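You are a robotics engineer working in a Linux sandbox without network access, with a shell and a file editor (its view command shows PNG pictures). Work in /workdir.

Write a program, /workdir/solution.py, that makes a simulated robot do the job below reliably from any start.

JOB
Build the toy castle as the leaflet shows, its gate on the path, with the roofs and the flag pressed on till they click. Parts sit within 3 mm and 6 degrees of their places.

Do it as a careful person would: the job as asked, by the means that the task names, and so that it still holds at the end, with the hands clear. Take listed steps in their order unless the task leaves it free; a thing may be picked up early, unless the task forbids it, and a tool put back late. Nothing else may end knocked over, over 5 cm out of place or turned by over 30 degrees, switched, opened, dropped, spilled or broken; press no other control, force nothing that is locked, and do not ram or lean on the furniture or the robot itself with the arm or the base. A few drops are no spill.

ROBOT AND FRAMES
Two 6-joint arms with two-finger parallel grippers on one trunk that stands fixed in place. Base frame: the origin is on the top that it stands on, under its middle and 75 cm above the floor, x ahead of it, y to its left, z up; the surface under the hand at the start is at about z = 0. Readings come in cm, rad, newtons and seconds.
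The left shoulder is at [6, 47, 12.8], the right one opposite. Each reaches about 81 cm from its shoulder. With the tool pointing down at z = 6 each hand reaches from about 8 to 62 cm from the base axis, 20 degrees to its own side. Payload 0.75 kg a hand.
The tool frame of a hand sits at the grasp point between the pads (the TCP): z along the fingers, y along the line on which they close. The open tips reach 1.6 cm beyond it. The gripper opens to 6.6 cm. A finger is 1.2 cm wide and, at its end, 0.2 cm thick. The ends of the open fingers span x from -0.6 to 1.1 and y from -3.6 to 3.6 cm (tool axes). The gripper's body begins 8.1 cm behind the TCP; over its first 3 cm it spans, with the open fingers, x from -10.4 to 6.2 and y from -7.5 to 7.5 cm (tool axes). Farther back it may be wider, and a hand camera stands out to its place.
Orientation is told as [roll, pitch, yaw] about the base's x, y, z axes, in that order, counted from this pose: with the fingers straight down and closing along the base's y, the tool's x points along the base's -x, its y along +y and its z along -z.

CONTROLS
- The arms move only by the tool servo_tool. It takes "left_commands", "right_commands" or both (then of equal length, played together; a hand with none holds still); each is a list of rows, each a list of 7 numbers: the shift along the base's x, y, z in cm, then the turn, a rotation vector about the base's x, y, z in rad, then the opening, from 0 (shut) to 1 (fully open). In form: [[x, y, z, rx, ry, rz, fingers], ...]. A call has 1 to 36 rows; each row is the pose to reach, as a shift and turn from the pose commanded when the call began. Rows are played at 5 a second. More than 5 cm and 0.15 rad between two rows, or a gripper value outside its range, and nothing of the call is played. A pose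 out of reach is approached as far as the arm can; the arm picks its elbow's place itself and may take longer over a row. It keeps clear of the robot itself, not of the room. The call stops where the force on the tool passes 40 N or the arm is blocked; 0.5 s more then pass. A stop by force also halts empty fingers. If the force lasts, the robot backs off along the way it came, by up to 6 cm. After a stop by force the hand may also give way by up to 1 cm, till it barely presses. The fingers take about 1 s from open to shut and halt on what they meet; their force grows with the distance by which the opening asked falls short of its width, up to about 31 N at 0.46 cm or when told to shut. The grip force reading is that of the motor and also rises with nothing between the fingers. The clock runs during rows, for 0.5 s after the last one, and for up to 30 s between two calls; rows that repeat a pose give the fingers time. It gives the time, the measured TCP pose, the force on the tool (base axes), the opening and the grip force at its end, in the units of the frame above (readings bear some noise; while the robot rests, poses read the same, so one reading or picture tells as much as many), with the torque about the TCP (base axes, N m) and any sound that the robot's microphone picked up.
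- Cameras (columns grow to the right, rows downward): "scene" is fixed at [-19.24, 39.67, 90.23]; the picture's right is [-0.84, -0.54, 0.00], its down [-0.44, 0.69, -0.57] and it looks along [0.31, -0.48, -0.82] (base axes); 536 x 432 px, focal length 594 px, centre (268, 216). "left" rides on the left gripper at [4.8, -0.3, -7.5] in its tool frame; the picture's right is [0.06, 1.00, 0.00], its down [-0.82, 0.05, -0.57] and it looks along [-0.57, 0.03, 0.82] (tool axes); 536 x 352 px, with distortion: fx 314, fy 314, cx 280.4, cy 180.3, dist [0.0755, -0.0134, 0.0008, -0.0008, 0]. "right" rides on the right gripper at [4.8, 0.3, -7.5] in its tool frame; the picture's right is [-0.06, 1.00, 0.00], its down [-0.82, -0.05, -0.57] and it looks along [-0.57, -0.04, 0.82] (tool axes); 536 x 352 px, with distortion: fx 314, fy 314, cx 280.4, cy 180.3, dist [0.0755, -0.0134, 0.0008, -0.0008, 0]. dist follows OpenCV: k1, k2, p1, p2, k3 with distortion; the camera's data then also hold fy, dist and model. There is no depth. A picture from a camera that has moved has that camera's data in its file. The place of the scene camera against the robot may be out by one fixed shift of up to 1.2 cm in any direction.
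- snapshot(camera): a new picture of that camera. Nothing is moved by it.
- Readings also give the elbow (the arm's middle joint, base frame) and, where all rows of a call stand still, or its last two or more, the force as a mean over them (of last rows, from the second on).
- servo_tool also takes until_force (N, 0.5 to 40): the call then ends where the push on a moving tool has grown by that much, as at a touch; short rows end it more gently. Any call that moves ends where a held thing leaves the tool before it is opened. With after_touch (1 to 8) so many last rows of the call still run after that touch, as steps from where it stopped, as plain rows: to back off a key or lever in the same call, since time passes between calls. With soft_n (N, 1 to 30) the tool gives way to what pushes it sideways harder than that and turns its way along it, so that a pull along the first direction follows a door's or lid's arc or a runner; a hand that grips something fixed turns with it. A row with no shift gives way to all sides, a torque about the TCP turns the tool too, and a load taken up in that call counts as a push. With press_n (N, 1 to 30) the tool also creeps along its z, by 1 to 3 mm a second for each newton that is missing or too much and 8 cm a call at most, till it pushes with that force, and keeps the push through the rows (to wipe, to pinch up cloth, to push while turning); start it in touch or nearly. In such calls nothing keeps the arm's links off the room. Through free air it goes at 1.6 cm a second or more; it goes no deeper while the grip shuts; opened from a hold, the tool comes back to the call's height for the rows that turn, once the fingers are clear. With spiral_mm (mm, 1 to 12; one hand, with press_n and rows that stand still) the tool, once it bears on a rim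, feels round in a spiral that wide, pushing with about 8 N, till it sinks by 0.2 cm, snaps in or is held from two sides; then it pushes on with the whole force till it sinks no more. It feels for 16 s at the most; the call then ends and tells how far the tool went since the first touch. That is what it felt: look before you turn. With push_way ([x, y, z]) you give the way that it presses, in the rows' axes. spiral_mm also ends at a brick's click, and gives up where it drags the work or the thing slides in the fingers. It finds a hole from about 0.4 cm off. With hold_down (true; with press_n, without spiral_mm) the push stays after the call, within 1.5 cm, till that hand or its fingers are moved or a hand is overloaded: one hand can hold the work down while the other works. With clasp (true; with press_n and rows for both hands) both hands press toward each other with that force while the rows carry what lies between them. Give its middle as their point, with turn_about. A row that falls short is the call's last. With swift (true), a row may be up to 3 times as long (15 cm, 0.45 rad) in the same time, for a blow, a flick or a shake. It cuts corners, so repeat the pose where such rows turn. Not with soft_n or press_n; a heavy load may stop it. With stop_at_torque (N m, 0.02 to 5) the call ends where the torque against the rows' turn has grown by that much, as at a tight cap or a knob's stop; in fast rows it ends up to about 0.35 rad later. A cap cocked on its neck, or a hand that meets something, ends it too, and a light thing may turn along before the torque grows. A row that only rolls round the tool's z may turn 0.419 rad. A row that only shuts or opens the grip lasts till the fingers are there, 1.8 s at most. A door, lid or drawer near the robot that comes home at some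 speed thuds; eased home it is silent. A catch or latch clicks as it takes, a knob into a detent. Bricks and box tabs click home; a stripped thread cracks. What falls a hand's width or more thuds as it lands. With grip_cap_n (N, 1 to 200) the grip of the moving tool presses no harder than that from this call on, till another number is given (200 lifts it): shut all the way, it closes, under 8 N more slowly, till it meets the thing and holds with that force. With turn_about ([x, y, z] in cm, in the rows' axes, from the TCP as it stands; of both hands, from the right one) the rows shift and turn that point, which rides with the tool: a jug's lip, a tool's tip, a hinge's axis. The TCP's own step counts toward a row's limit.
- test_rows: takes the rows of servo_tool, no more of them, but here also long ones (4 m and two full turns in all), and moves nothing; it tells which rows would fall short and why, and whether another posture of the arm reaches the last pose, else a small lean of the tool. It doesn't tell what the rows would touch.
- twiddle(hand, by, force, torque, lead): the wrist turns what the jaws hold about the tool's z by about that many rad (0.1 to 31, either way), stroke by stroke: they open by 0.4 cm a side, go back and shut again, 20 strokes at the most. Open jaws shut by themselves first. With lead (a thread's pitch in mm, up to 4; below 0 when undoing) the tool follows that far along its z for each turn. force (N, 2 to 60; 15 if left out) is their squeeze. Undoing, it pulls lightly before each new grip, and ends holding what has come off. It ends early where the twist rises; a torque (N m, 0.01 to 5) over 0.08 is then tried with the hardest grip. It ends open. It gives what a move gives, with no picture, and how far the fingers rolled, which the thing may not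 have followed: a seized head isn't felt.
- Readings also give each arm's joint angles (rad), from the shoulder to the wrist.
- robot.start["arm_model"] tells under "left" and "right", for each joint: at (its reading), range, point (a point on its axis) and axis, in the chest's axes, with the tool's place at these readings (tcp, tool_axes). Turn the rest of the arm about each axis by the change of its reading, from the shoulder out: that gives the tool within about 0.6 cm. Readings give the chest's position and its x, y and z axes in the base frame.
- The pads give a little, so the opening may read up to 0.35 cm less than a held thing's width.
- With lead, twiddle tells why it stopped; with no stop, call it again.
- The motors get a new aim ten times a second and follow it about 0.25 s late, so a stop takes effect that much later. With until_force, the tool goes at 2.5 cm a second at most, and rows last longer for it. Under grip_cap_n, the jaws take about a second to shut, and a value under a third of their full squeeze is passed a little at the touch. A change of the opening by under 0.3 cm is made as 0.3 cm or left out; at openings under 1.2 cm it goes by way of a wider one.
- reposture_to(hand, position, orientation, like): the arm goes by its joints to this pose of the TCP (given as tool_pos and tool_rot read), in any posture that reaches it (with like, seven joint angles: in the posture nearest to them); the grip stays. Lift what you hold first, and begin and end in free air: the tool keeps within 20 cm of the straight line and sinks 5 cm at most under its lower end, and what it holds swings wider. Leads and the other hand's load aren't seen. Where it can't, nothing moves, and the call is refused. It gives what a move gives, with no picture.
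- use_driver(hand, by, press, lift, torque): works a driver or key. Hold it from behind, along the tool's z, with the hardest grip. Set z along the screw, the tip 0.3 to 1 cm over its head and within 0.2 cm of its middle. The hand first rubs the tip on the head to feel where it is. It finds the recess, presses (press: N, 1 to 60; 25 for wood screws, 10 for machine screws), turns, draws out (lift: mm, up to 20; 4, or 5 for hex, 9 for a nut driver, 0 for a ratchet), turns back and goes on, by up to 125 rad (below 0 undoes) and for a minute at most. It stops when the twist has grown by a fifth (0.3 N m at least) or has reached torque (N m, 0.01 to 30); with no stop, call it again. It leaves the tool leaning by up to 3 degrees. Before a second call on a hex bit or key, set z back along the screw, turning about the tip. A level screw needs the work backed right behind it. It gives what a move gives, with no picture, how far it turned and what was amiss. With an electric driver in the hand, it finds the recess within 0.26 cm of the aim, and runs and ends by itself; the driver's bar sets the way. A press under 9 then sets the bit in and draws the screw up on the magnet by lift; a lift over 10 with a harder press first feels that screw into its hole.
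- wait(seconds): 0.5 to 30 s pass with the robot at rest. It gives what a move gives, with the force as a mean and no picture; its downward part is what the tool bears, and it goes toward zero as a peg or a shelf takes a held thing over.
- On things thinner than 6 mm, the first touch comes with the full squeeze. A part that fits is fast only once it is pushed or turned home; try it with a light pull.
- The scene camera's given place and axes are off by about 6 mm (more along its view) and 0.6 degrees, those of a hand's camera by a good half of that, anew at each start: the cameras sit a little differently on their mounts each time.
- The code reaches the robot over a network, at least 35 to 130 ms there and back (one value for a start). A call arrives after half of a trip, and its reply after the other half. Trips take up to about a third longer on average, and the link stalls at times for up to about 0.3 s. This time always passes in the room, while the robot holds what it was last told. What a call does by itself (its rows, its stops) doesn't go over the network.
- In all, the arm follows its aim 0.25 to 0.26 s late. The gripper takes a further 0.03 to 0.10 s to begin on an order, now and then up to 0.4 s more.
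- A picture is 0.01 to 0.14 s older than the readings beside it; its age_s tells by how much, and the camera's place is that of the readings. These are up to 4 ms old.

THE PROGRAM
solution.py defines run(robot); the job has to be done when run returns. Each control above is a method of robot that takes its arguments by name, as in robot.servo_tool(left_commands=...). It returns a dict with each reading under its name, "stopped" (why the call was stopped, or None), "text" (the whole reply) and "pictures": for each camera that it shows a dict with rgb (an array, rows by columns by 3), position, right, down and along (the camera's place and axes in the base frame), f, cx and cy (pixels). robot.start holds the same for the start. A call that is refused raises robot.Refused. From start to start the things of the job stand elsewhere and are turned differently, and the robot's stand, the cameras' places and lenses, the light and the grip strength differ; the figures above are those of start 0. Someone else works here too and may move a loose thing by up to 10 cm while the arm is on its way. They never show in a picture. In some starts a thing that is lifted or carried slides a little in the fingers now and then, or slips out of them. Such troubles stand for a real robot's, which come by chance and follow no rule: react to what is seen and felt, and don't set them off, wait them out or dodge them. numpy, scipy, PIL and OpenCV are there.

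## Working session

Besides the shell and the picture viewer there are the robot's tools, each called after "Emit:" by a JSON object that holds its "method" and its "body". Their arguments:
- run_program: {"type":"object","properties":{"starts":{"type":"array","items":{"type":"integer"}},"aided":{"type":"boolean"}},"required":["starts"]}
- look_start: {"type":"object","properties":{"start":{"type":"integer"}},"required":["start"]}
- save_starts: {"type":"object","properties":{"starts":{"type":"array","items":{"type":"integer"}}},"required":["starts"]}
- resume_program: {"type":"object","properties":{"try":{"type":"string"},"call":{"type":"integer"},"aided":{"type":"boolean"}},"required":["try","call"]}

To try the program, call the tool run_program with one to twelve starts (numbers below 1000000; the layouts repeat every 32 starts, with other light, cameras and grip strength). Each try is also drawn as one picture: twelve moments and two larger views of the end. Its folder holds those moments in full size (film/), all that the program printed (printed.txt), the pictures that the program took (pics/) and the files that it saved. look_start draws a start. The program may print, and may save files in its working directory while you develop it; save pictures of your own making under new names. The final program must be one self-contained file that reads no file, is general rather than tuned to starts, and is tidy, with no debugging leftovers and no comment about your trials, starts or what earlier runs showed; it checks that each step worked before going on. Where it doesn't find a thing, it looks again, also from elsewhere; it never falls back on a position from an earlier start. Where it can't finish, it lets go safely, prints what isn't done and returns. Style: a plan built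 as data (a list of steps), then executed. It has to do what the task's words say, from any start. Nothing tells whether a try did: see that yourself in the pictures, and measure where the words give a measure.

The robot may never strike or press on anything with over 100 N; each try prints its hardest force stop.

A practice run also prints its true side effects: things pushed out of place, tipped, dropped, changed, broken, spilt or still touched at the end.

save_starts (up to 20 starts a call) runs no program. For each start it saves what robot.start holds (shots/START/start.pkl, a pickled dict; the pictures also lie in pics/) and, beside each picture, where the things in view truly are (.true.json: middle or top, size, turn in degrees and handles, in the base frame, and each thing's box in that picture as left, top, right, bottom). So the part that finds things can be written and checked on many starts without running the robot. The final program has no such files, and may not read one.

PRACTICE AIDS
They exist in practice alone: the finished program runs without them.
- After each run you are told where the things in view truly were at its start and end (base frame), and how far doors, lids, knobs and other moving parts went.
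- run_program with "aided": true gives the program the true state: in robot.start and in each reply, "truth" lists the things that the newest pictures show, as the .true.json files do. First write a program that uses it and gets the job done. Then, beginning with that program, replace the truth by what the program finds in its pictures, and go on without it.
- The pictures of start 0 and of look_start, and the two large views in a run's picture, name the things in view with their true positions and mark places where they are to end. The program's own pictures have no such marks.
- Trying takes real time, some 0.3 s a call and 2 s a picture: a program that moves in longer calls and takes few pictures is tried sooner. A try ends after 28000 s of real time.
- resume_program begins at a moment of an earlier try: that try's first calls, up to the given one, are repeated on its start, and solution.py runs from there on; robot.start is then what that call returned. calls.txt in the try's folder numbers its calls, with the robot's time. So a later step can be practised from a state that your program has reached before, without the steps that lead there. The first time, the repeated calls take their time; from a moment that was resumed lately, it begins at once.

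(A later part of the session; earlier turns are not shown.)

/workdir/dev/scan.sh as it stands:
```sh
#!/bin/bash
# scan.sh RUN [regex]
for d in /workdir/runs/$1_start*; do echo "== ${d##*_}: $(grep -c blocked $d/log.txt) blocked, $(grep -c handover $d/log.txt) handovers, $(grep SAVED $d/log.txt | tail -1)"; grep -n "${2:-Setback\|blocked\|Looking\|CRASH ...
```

Emit:
{"method": "run_program", "body": {"starts": [188,192,193,194,195,197,198,199]}}

```text
start 188: the program ran to its end; ended at 794 s after 541 calls; force stops 0; side effects: none; picture: runs/037_start188/film.png
truly, at the start (base frame, cm): castle base middle [21.8, 4.4, 0.7], turned 0.0 degrees; short tower middle [22.4, 33.0, 3.9], turned 86.0 degrees; short tower middle [-0.2, 26.5, 3.9], turned 61.0 degrees; tall tower middle [28.9, 25.2, 5.2], turned 82.0 degrees; castle wall middle [11.6, -21.5, 3.6], turned -95.0 degrees; castle wall middle [16.5, -21.9, 3.6], turned -95.0 degrees; gate wall middle [30.7, -18.4, 2.9], turned 98.0 degrees; portcullis middle [19.4, -32.7, 4.6], turned -95.0 degrees; tower roof middle [17.1, 23.5, 2.5], turned -57.0 degrees; tower roof middle [41.4, 35.5, 2.5], turned -12.0 degrees; tower roof middle [21.0, 53.6, 2.5], turned 23.0 degrees; toy flag middle [24.9, -29.9, 0.8], turned 41.0 degrees; leaflet middle [47.9, -3.8, 13.3], turned -90.0 degrees; slotted board middle [16.2, -25.8, 1.2], turned -95.0 degrees
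truly, at the end (base frame, cm): castle base middle [22.1, 4.3, 0.7], turned 1.0 degrees; short tower middle [15.7, -1.5, 4.4], turned 31.0 degrees; short tower middle [28.8, -1.1, 4.4], turned 151.0 degrees; tall tower middle [21.9, 10.0, 5.7], turned -88.0 degrees; castle wall middle [11.6, -21.5, 3.6], turned -95.0 degrees; castle wall middle [25.4, 4.5, 4.0], turned -59.0 degrees; gate wall middle [30.7, -18.4, 2.9], turned 98.0 degrees; portcullis middle [19.4, -32.7, 4.6], turned -95.0 degrees; tower roof middle [41.4, 35.5, 2.5], turned -12.0 degrees; tower roof middle [21.0, 53.6, 2.5], turned 23.0 degrees; toy flag middle [24.9, -29.9, 0.8], turned 41.0 degrees; slotted board middle [16.2, -25.8, 1.2], turned -95.0 degrees

start 192: the program ran to its end; ended at 1212 s after 906 calls; force stops 0; side effects: none; picture: runs/037_start192/film.png
truly, at the start (base frame, cm): castle base middle [26.9, -5.2, 0.7], turned 169.0 degrees; short tower middle [33.3, 12.7, 3.9], turned -153.0 degrees; short tower middle [38.5, 38.5, 3.9], turned 137.0 degrees; tall tower middle [9.3, 2.7, 5.2], turned -165.0 degrees; castle wall middle [28.7, -27.1, 3.6], turned -86.0 degrees; castle wall middle [33.7, -26.8, 3.6], turned -86.0 degrees; gate wall middle [9.9, -22.4, 2.9], turned 79.0 degrees; tower roof middle [46.0, 26.9, 2.5], turned 130.0 degrees; tower roof middle [19.9, 16.3, 2.5], turned 117.0 degrees; tower roof middle [27.4, 27.6, 2.5], turned -93.0 degrees; toy flag middle [26.6, -39.3, 0.9], turned -105.0 degrees; slotted board middle [34.0, -30.7, 1.2], turned -86.0 degrees; leaflet middle [54.9, -13.1, 13.3], turned -86.0 degrees
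truly, at the end (base frame, cm): castle base middle [27.0, -5.4, 0.7], turned 169.0 degrees; short tower middle [21.6, 1.4, 4.4], turned -41.0 degrees; short tower middle [34.4, -1.0, 4.4], turned -161.0 degrees; tall tower middle [25.9, -10.9, 5.7], turned 79.0 degrees; castle wall middle [30.2, -6.0, 4.0], turned -131.0 degrees; castle wall middle [23.8, -4.8, 4.0], turned -71.0 degrees; gate wall middle [28.0, 0.2, 4.2], turned -11.0 degrees; portcullis middle [28.0, 0.3, 5.0], turned -10.0 degrees; tower roof middle [21.6, 1.4, 10.2], turned 79.0 degrees; tower roof middle [34.4, -1.0, 10.2], turned -161.0 degrees; tower roof middle [25.9, -10.9, 12.8], turned 79.0 degrees; toy flag middle [26.2, -9.8, 17.2], turned 78.0 degrees; slotted board middle [33.6, -30.8, 1.2], turned -86.0 degrees

start 193: the program ran to its end; ended at 1163 s after 919 calls; force stops 0; side effects: none; picture: runs/037_start193/film.png
truly, at the start (base frame, cm): castle base middle [26.4, -2.9, 0.7], turned -87.0 degrees; short tower middle [42.5, 12.3, 3.9], turned 165.0 degrees; short tower middle [31.9, 29.5, 3.9], turned -112.0 degrees; tall tower middle [29.1, 21.7, 5.2], turned -69.0 degrees; castle wall middle [25.3, -29.5, 3.6], turned -90.0 degrees; castle wall middle [30.3, -29.5, 3.6], turned -90.0 degrees; gate wall middle [8.2, -30.6, 2.9], turned -39.0 degrees; portcullis middle [34.2, -39.9, 4.6], turned -90.0 degrees; tower roof middle [11.2, 7.5, 2.5], turned -91.0 degrees; tower roof middle [23.5, 30.4, 2.5], turned -102.0 degrees; tower roof middle [46.6, 37.5, 2.5], turned -72.0 degrees; toy flag middle [42.3, -41.2, 0.4], turned -99.0 degrees; leaflet middle [59.6, -12.3, 13.3], turned -89.0 degrees; slotted board middle [30.3, -33.4, 1.2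], turned -90.0 degrees
truly, at the end (base frame, cm): castle base middle [26.3, -3.0, 0.7], turned -87.0 degrees; short tower middle [21.1, -9.8, 4.4], turned 64.0 degrees; short tower middle [20.4, 3.2, 4.4], turned -57.0 degrees; tall tower middle [31.9, -2.8, 5.7], turned -177.0 degrees; castle wall middle [26.2, 0.2, 4.0], turned 153.0 degrees; castle wall middle [26.5, -6.2, 4.0], turned 33.0 degrees; gate wall middle [20.7, -3.3, 4.2], turned -87.0 degrees; portcullis middle [20.7, -3.3, 5.0], turned 93.0 degrees; tower roof middle [21.1, -9.8, 10.2], turned 5.0 degrees; tower roof middle [20.4, 3.2, 10.2], turned 63.0 degrees; tower roof middle [31.9, -2.8, 12.8], turned -117.0 degrees; toy flag middle [30.8, -2.8, 17.2], turned -176.0 degrees; slotted board middle [30.0, -33.5, 1.2], turned -90.0 degrees

start 194: the program ran to its end; ended at 1255 s after 962 calls; force stops 0; side effects: none; picture: runs/037_start194/film.png
truly, at the start (base frame, cm): castle base middle [30.1, -7.9, 0.7], turned -105.0 degrees; short tower middle [47.5, 17.2, 3.9], turned -1.0 degrees; short tower middle [39.6, 26.7, 3.9], turned -3.0 degrees; tall tower middle [54.8, 28.6, 5.2], turned -173.0 degrees; castle wall middle [28.4, -33.2, 3.6], turned -74.0 degrees; castle wall middle [33.2, -31.8, 3.6], turned -74.0 degrees; gate wall middle [15.1, -18.8, 2.9], turned 168.0 degrees; portcullis middle [39.8, -40.7, 4.6], turned -74.0 degrees; tower roof middle [21.2, 9.7, 2.5], turned -164.0 degrees; tower roof middle [29.2, 24.9, 2.5], turned -106.0 degrees; tower roof middle [28.7, 37.1, 2.5], turned 103.0 degrees; toy flag middle [15.7, -28.4, 0.4], turned -127.0 degrees; leaflet middle [56.4, -13.5, 13.3], turned -88.0 degrees; slotted board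 middle [34.3, -35.5, 1.2], turned -74.0 degrees
truly, at the end (base frame, cm): castle base middle [30.1, -7.7, 0.7], turned -105.0 degrees; short tower middle [26.4, 0.0, 4.4], turned -75.0 degrees; short tower middle [23.0, -12.5, 4.4], turned 45.0 degrees; tall tower middle [35.6, -9.2, 5.7], turned 166.0 degrees; castle wall middle [31.0, -4.6, 4.0], turned 135.0 degrees; castle wall middle [29.3, -10.8, 4.0], turned -166.0 degrees; gate wall middle [24.7, -6.2, 4.2], turned 75.0 degrees; portcullis middle [24.8, -6.2, 5.0], turned -105.0 degrees; tower roof middle [26.4, 0.0, 10.2], turned 105.0 degrees; tower roof middle [23.0, -12.5, 10.2], turned -15.0 degrees; tower roof middle [35.6, -9.2, 12.8], turned -74.0 degrees; toy flag middle [34.4, -8.9, 17.2], turned 168.0 degrees; slotted board middle [34.0, -35.6, 1.2], turned -74.0 degrees

start 195: the program ran to its end; ended at 1364 s after 982 calls; force stops 0; side effects: none; picture: runs/037_start195/film.png
truly, at the start (base frame, cm): castle base middle [27.7, -4.8, 0.7], turned -91.0 degrees; short tower middle [28.7, 44.0, 3.9], turned 149.0 degrees; short tower middle [33.6, 26.0, 3.9], turned -109.0 degrees; tall tower middle [24.3, 21.4, 5.2], turned -10.0 degrees; castle wall middle [21.0, -35.8, 3.6], turned -75.0 degrees; castle wall middle [25.9, -34.5, 3.6], turned -75.0 degrees; gate wall middle [17.9, -17.7, 2.9], turned 178.0 degrees; portcullis middle [32.3, -43.5, 4.6], turned -75.0 degrees; tower roof middle [11.1, 3.5, 2.5], turned -171.0 degrees; tower roof middle [16.5, 28.4, 2.5], turned -94.0 degrees; tower roof middle [28.3, 12.9, 2.5], turned -129.0 degrees; toy flag middle [45.5, -48.2, 0.4], turned -146.0 degrees; leaflet middle [58.5, 4.0, 13.3], turned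 -81.0 degrees; slotted board middle [26.9, -38.2, 1.2], turned -75.0 degrees
truly, at the end (base frame, cm): castle base middle [28.3, -4.7, 0.7], turned -89.0 degrees; short tower middle [22.8, -11.3, 4.4], turned 61.0 degrees; short tower middle [22.6, 1.8, 4.4], turned -59.0 degrees; tall tower middle [34.0, -4.6, 5.7], turned -179.0 degrees; castle wall middle [28.4, -1.4, 4.0], turned 151.0 degrees; castle wall middle [28.4, -7.9, 4.0], turned -149.0 degrees; gate wall middle [22.7, -4.8, 4.2], turned 90.0 degrees; portcullis middle [22.8, -4.8, 5.0], turned 90.0 degrees; tower roof middle [22.8, -11.3, 10.2], turned -119.0 degrees; tower roof middle [22.6, 1.8, 10.2], turned -58.0 degrees; tower roof middle [34.0, -4.6, 12.8], turned 61.0 degrees; toy flag middle [32.8, -4.6, 17.2], turned -179.0 degrees; slotted board middle [26.8, -38.3, 1.2], turned -75.0 degrees

start 197: the program ran to its end; ended at 1410 s after 1039 calls; force stops 0; side effects: none; picture: runs/037_start197/film.png
truly, at the start (base frame, cm): castle base middle [25.8, -5.4, 0.7], turned 147.0 degrees; short tower middle [30.7, 38.1, 3.9], turned -171.0 degrees; short tower middle [13.8, 35.6, 3.9], turned -177.0 degrees; tall tower middle [34.6, 19.8, 5.2], turned 133.0 degrees; castle wall middle [29.8, -29.9, 3.6], turned -102.0 degrees; castle wall middle [34.7, -30.9, 3.6], turned -102.0 degrees; gate wall middle [10.6, -10.6, 2.9], turned -155.0 degrees; portcullis middle [36.3, -41.9, 4.6], turned -102.0 degrees; tower roof middle [28.2, 30.1, 2.5], turned 54.0 degrees; tower roof middle [42.5, 37.7, 2.5], turned -108.0 degrees; tower roof middle [26.7, 19.8, 2.5], turned 98.0 degrees; toy flag middle [31.5, -18.5, 0.4], turned 10.0 degrees; slotted board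 middle [33.9, -34.7, 1.2], turned -102.0 degrees; leaflet middle [56.9, 1.0, 13.3], turned -76.0 degrees
truly, at the end (base frame, cm): castle base middle [25.9, -5.5, 0.7], turned 148.0 degrees; short tower middle [34.4, -4.2, 4.4], turned 178.0 degrees; short tower middle [23.4, 2.8, 4.4], turned -61.0 degrees; tall tower middle [22.9, -10.2, 5.7], turned 58.0 degrees; castle wall middle [28.7, -7.2, 4.0], turned -152.0 degrees; castle wall middle [23.2, -3.8, 4.0], turned 87.0 degrees; gate wall middle [29.0, -0.7, 4.2], turned 148.0 degrees; portcullis middle [29.0, -0.7, 5.0], turned -32.0 degrees; tower roof middle [34.4, -4.2, 10.2], turned 117.0 degrees; tower roof middle [23.4, 2.8, 10.2], turned 179.0 degrees; tower roof middle [22.9, -10.2, 12.8], turned 118.0 degrees; toy flag middle [23.6, -9.2, 17.2], turned 57.0 degrees; slotted board middle [33.6, -34.8, 1.2], turned -102.0 degrees

start 198: the program ran to its end; ended at 1774 s after 1509 calls; force stops 1, the hardest at 40 N; side effects: none; picture: runs/037_start198/film.png
truly, at the start (base frame, cm): castle base middle [27.3, -10.2, 0.7], turned -4.0 degrees; short tower middle [26.5, 6.0, 3.9], turned -135.0 degrees; short tower middle [48.5, 25.4, 3.9], turned 106.0 degrees; tall tower middle [33.5, 23.4, 5.2], turned 32.0 degrees; castle wall middle [26.8, -29.1, 3.6], turned -91.0 degrees; castle wall middle [31.8, -29.2, 3.6], turned -91.0 degrees; gate wall middle [11.9, -28.4, 2.9], turned 31.0 degrees; portcullis middle [35.5, -39.7, 4.6], turned -91.0 degrees; tower roof middle [39.1, 33.7, 2.5], turned -18.0 degrees; tower roof middle [21.8, 16.9, 2.5], turned -168.0 degrees; tower roof middle [10.1, 19.3, 2.5], turned -14.0 degrees; toy flag middle [23.6, -51.6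, 0.4], turned 98.0 degrees; slotted board middle [31.8, -33.1, 1.2], turned -91.0 degrees; leaflet middle [54.0, -12.3, 13.3], turned -93.0 degrees
truly, at the end (base frame, cm): castle base middle [27.8, -8.8, 0.7], turned -8.0 degrees; short tower middle [20.7, -13.6, 4.4], turned 23.0 degrees; short tower middle [33.5, -15.3, 4.4], turned 142.0 degrees; tall tower middle [28.6, -3.2, 5.7], turned -98.0 degrees; castle wall middle [25.7, -13.1, 1.6], turned -89.0 degrees; castle wall middle [39.6, -1.0, 2.7], turned 101.0 degrees; gate wall middle [11.9, -28.4, 2.9], turned 31.0 degrees; portcullis middle [35.3, -39.8, 4.6], turned -91.0 degrees; tower roof middle [39.1, 33.7, 2.5], turned -18.0 degrees; tower roof middle [21.8, 16.9, 2.5], turned -168.0 degrees; tower roof middle [10.1, 19.3, 2.5], turned -14.0 degrees; toy flag middle [23.6, -51.6, 0.4], turned 98.0 degrees; slotted board middle [31.5, -33.2, 1.2], turned -91.0 degrees

start 199: the program ran to its end; ended at 1388 s after 1046 calls; force stops 0; side effects: none; picture: runs/037_start199/film.png
truly, at the start (base frame, cm): castle base middle [26.8, 1.8, 0.7], turned 103.0 degrees; short tower middle [47.5, 30.3, 3.9], turned 22.0 degrees; short tower middle [40.1, 42.9, 3.9], turned -75.0 degrees; tall tower middle [17.0, 37.6, 5.2], turned -121.0 degrees; castle wall middle [25.3, -19.5, 3.6], turned -90.0 degrees; castle wall middle [30.3, -19.5, 3.6], turned -90.0 degrees; gate wall middle [18.1, -31.2, 2.9], turned -100.0 degrees; portcullis middle [34.2, -29.9, 4.6], turned -90.0 degrees; tower roof middle [37.4, 24.9, 2.5], turned -73.0 degrees; tower roof middle [18.1, 18.9, 2.5], turned -65.0 degrees; tower roof middle [33.8, 34.3, 2.5], turned 71.0 degrees; toy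 flag middle [48.0, -33.6, 0.4], turned -80.0 degrees; slotted board middle [30.3, -23.4, 1.2], turned -90.0 degrees; leaflet middle [54.1, -3.6, 13.3], turned -96.0 degrees
truly, at the end (base frame, cm): castle base middle [27.0, 1.5, 0.7], turned 102.0 degrees; short tower middle [33.9, -3.7, 4.4], turned 132.0 degrees; short tower middle [31.2, 9.0, 4.4], turned -108.0 degrees; tall tower middle [21.5, 0.3, 5.7], turned 12.0 degrees; castle wall middle [27.7, -1.7, 4.0], turned -18.0 degrees; castle wall middle [26.4, 4.6, 4.0], turned -138.0 degrees; gate wall middle [32.6, 2.6, 4.2], turned 102.0 degrees; portcullis middle [32.6, 2.7, 5.0], turned 102.0 degrees; tower roof middle [31.2, 9.0, 10.2], turned 133.0 degrees; tower roof middle [33.9, -3.7, 10.2], turned 71.0 degrees; tower roof middle [21.5, 0.3, 12.8], turned 132.0 degrees; toy flag middle [22.7, 0.5, 17.2], turned 12.0 degrees; slotted board middle [29.8, -23.9, 1.2], turned -87.0 degrees
```

```bash
cd /workdir; dev/scan.sh 037 "INJECT\|Setback\|Looking\|CRASH\|Not done\|clearing\|put down\|nudge\|left the tool'\|passed its limit" | grep -v "was stopped: the held" | cut -c1-110
```

```text
== start188: 0 blocked, 3 handovers, SAVED 15 t 775.5 cpu 81 things 14
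147:INJECT drop short tower [ 16.67 1.58 11.05 -15.43 4.52 116.57]
165:INJECT drop short tower [ 33.87 17.12 12.77 47.38 -2.08 -14.97]
189:INJECT drop short tower [ 46.82 0.63 36.74 36.56 -63.32 88.29]
337:Setback: the wall could not be gripped where it was
341:Setback: the wall could not be gripped where it was
345:Setback: the wall could not be gripped where it was
349:Setback: the wall could not be gripped where it was
353:Setback: the wall could not be gripped where it was
357:Setback: the wall could not be gripped where it was
361:Setback: the wall could not be gripped where it was
365:Setback: the wall could not be gripped where it was
369:Setback: the wall could not be gripped where it was
372:Not done: left wall, gate, portcullis, left roof, right roof, red roof, flag
== start192: 0 blocked, 1 handovers, SAVED 14 t 1184.0 cpu 109 things 14
46:INJECT drop short tower [ 32.74 11.52 2.6 0.1 -0.37 -154.42]
149: put down [ 37.5 -12.5 0. 0. 0. -23.82]
159:Setback: the tall tower has to be gripped anew, squarely
353:INJECT drop gate [ 14.18 -10.23 8.46 15.33 -4.31 138.21]
== start193: 0 blocked, 1 handovers, SAVED 14 t 1140.2 cpu 101 things 14
34:===== clearing dark roof left 1.1972368334594454 5.920489902703631
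49: put down [ 40.5 1.5 0. 0. -0. -175.73]
118:INJECT drop short tower [ 24.29 3.43 3.98 -7.94 -2.5 -82.79]
448:INJECT drop dark roof [ 39.68 2.16 7.89 -0.3 -1.57 -177.2 ]
506:INJECT drop dark roof [38.45 2.7 4.81 -0.43 0.57 -3.91]
== start194: 1 blocked, 3 handovers, SAVED 12 t 1226.0 cpu 109 things 14
249:INJECT drop wall [ 33.95 -25.1 8.07 1.47 -0.22 -45.43]
== start195: 3 blocked, 1 handovers, SAVED 14 t 1335.5 cpu 120 things 14
52:INJECT drop tall tower [ 24.43 19.95 7.13 -0.72 -0.76 -10.95]
513:Setback: the dark roof is not where it was
612:INJECT drop red roof [29.56 9.49 6.71 4.43 -3.64 98.59]
== start197: 3 blocked, 2 handovers, SAVED 14 t 1384.1 cpu 147 things 14
96:INJECT drop short tower [ 34.92 -2.39 4.22 -0.09 -0.8 178.67]
348:INJECT drop wall [ 28.68 -7.67 15.79 12.51 -2.33 -87.34]
679:INJECT drop flag [ 31.96 -14.51 12.96 96.67 0.66 -13.16]
== start198: 15 blocked, 3 handovers, SAVED 14 t 1701.1 cpu 182 things 14
49:INJECT drop tall tower [ 39.46 13.56 7.52 -27.45 -1.67 71.5 ]
216:INJECT drop wall [ 24.75 -13.18 16.69 3.36 1.57 -120.91]
892: reply right 1299.7 {'stopped in row 1 (right hand)': 'the force on the tool passed its limit at 40 N (the
893:Setback: the right arm was stopped: stopped in row 1 (right hand): the force on the tool passed its limit 
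920:INJECT drop wall [ 27.72 5.05 22.56 92.95 -27.23 -25.62]
941:Setback: the right wall and its place are not seen as expected
947:Setback: the right wall and its place are not seen as expected
948: put down [ 39.5 -7.5 0. -0. -0. 105.14]
975:Setback: the right wall and its place are not seen as expected
981:Setback: the right wall and its place are not seen as expected
987:Setback: the right wall and its place are not seen as expected
1064:Setback: the right wall and its place are not seen as expected
1065: put down [ 39.5 -1.5 0. 0. -0. -91.21]
1094:Setback: the right wall and its place are not seen as expected
1097: put down [ 39.5 -1.5 0. 0. -0. -78.9]
1107:Not done: right wall, gate, portcullis, left roof, right roof, red roof, flag
== start199: 0 blocked, 6 handovers, SAVED 17 t 1362.8 cpu 129 things 14
240:INJECT drop wall [ 30.81 -17.7 6.54 6.91 -10.45 -47.71]
409:Setback: the right arm was stopped: stopped in row 9 (right hand): the held thing left the tool; the comma
430:Setback: the portcullis is not where it was
435:INJECT drop portcullis [ 33.56 -12.58 16.69 37.13 93.02 147.36]
457: put down [ 10.05 -27.83 0.15 -77.97 53.56 -53.56]
463:Setback: the portcullis has to be gripped anew, squarely
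681:INJECT drop flag [ 34.37 9.93 21.26 -21.49 57.98 168.82]
```

```bash
cd /workdir && wc -l src/*.py && cat dev/mk.sh && cat dev/full.py | head -80
```

```text
    21 src/00_head.py
   246 src/10_geometry.py
   148 src/20_shapes.py
    70 src/30_chain.py
    57 src/35_body.py
   198 src/40_arm.py
    33 src/45_colour.py
   319 src/50_view.py
    43 src/55_calibration.py
   233 src/60_room.py
   113 src/65_parts.py
    52 src/70_plan.py
   224 src/75_choice.py
   400 src/78_finder.py
   500 src/80_builder.py
    40 src/90_run.py
  2697 total
#!/bin/bash
cd /workdir; cat src/*.py dev/util.py dev/exbase.py "$@" > solution.py; python3 -m py_compile solution.py
_run=run
def _resume(robot,path):
    b=load(robot,path); room=b.room
    for a in room.arms:
        a.__dict__.setdefault('doubt',0.01); a.clicked=False
    PATCH(b)
    build(robot,b)
    for arm in room.arms:
        if arm.held: attempt(robot,b.put_down,arm)
    for arm in room.arms: attempt(robot,room.park,arm)
    print('built',list(b.built),'fast',b.fast); _print(len(b.built),'built; fast',b.fast)
def PATCH(b):
    b.flawed=[]; b.finder.__dict__.setdefault("merits",{t:.8 for t in b.room.things})
    for t in b.room.things:
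        if t.parent is None and t.kind not in (BASE,BOARD,LEAFLET): unsink(t,b.room.but(t))
def run(robot):
    import traceback,json
    try:
        t=robot.start.get('time',0)
        if t>1:
            idx=json.load(open('/workdir/dev/resume.json')); k=min(idx,key=lambda k:abs(float(k)-t)); print('resume',t,idx[k]); _resume(robot,idx[k])
        else: _run(robot)
    except Exception: print(traceback.format_exc()); _print('CRASH',traceback.format_exc()[-600:])
```

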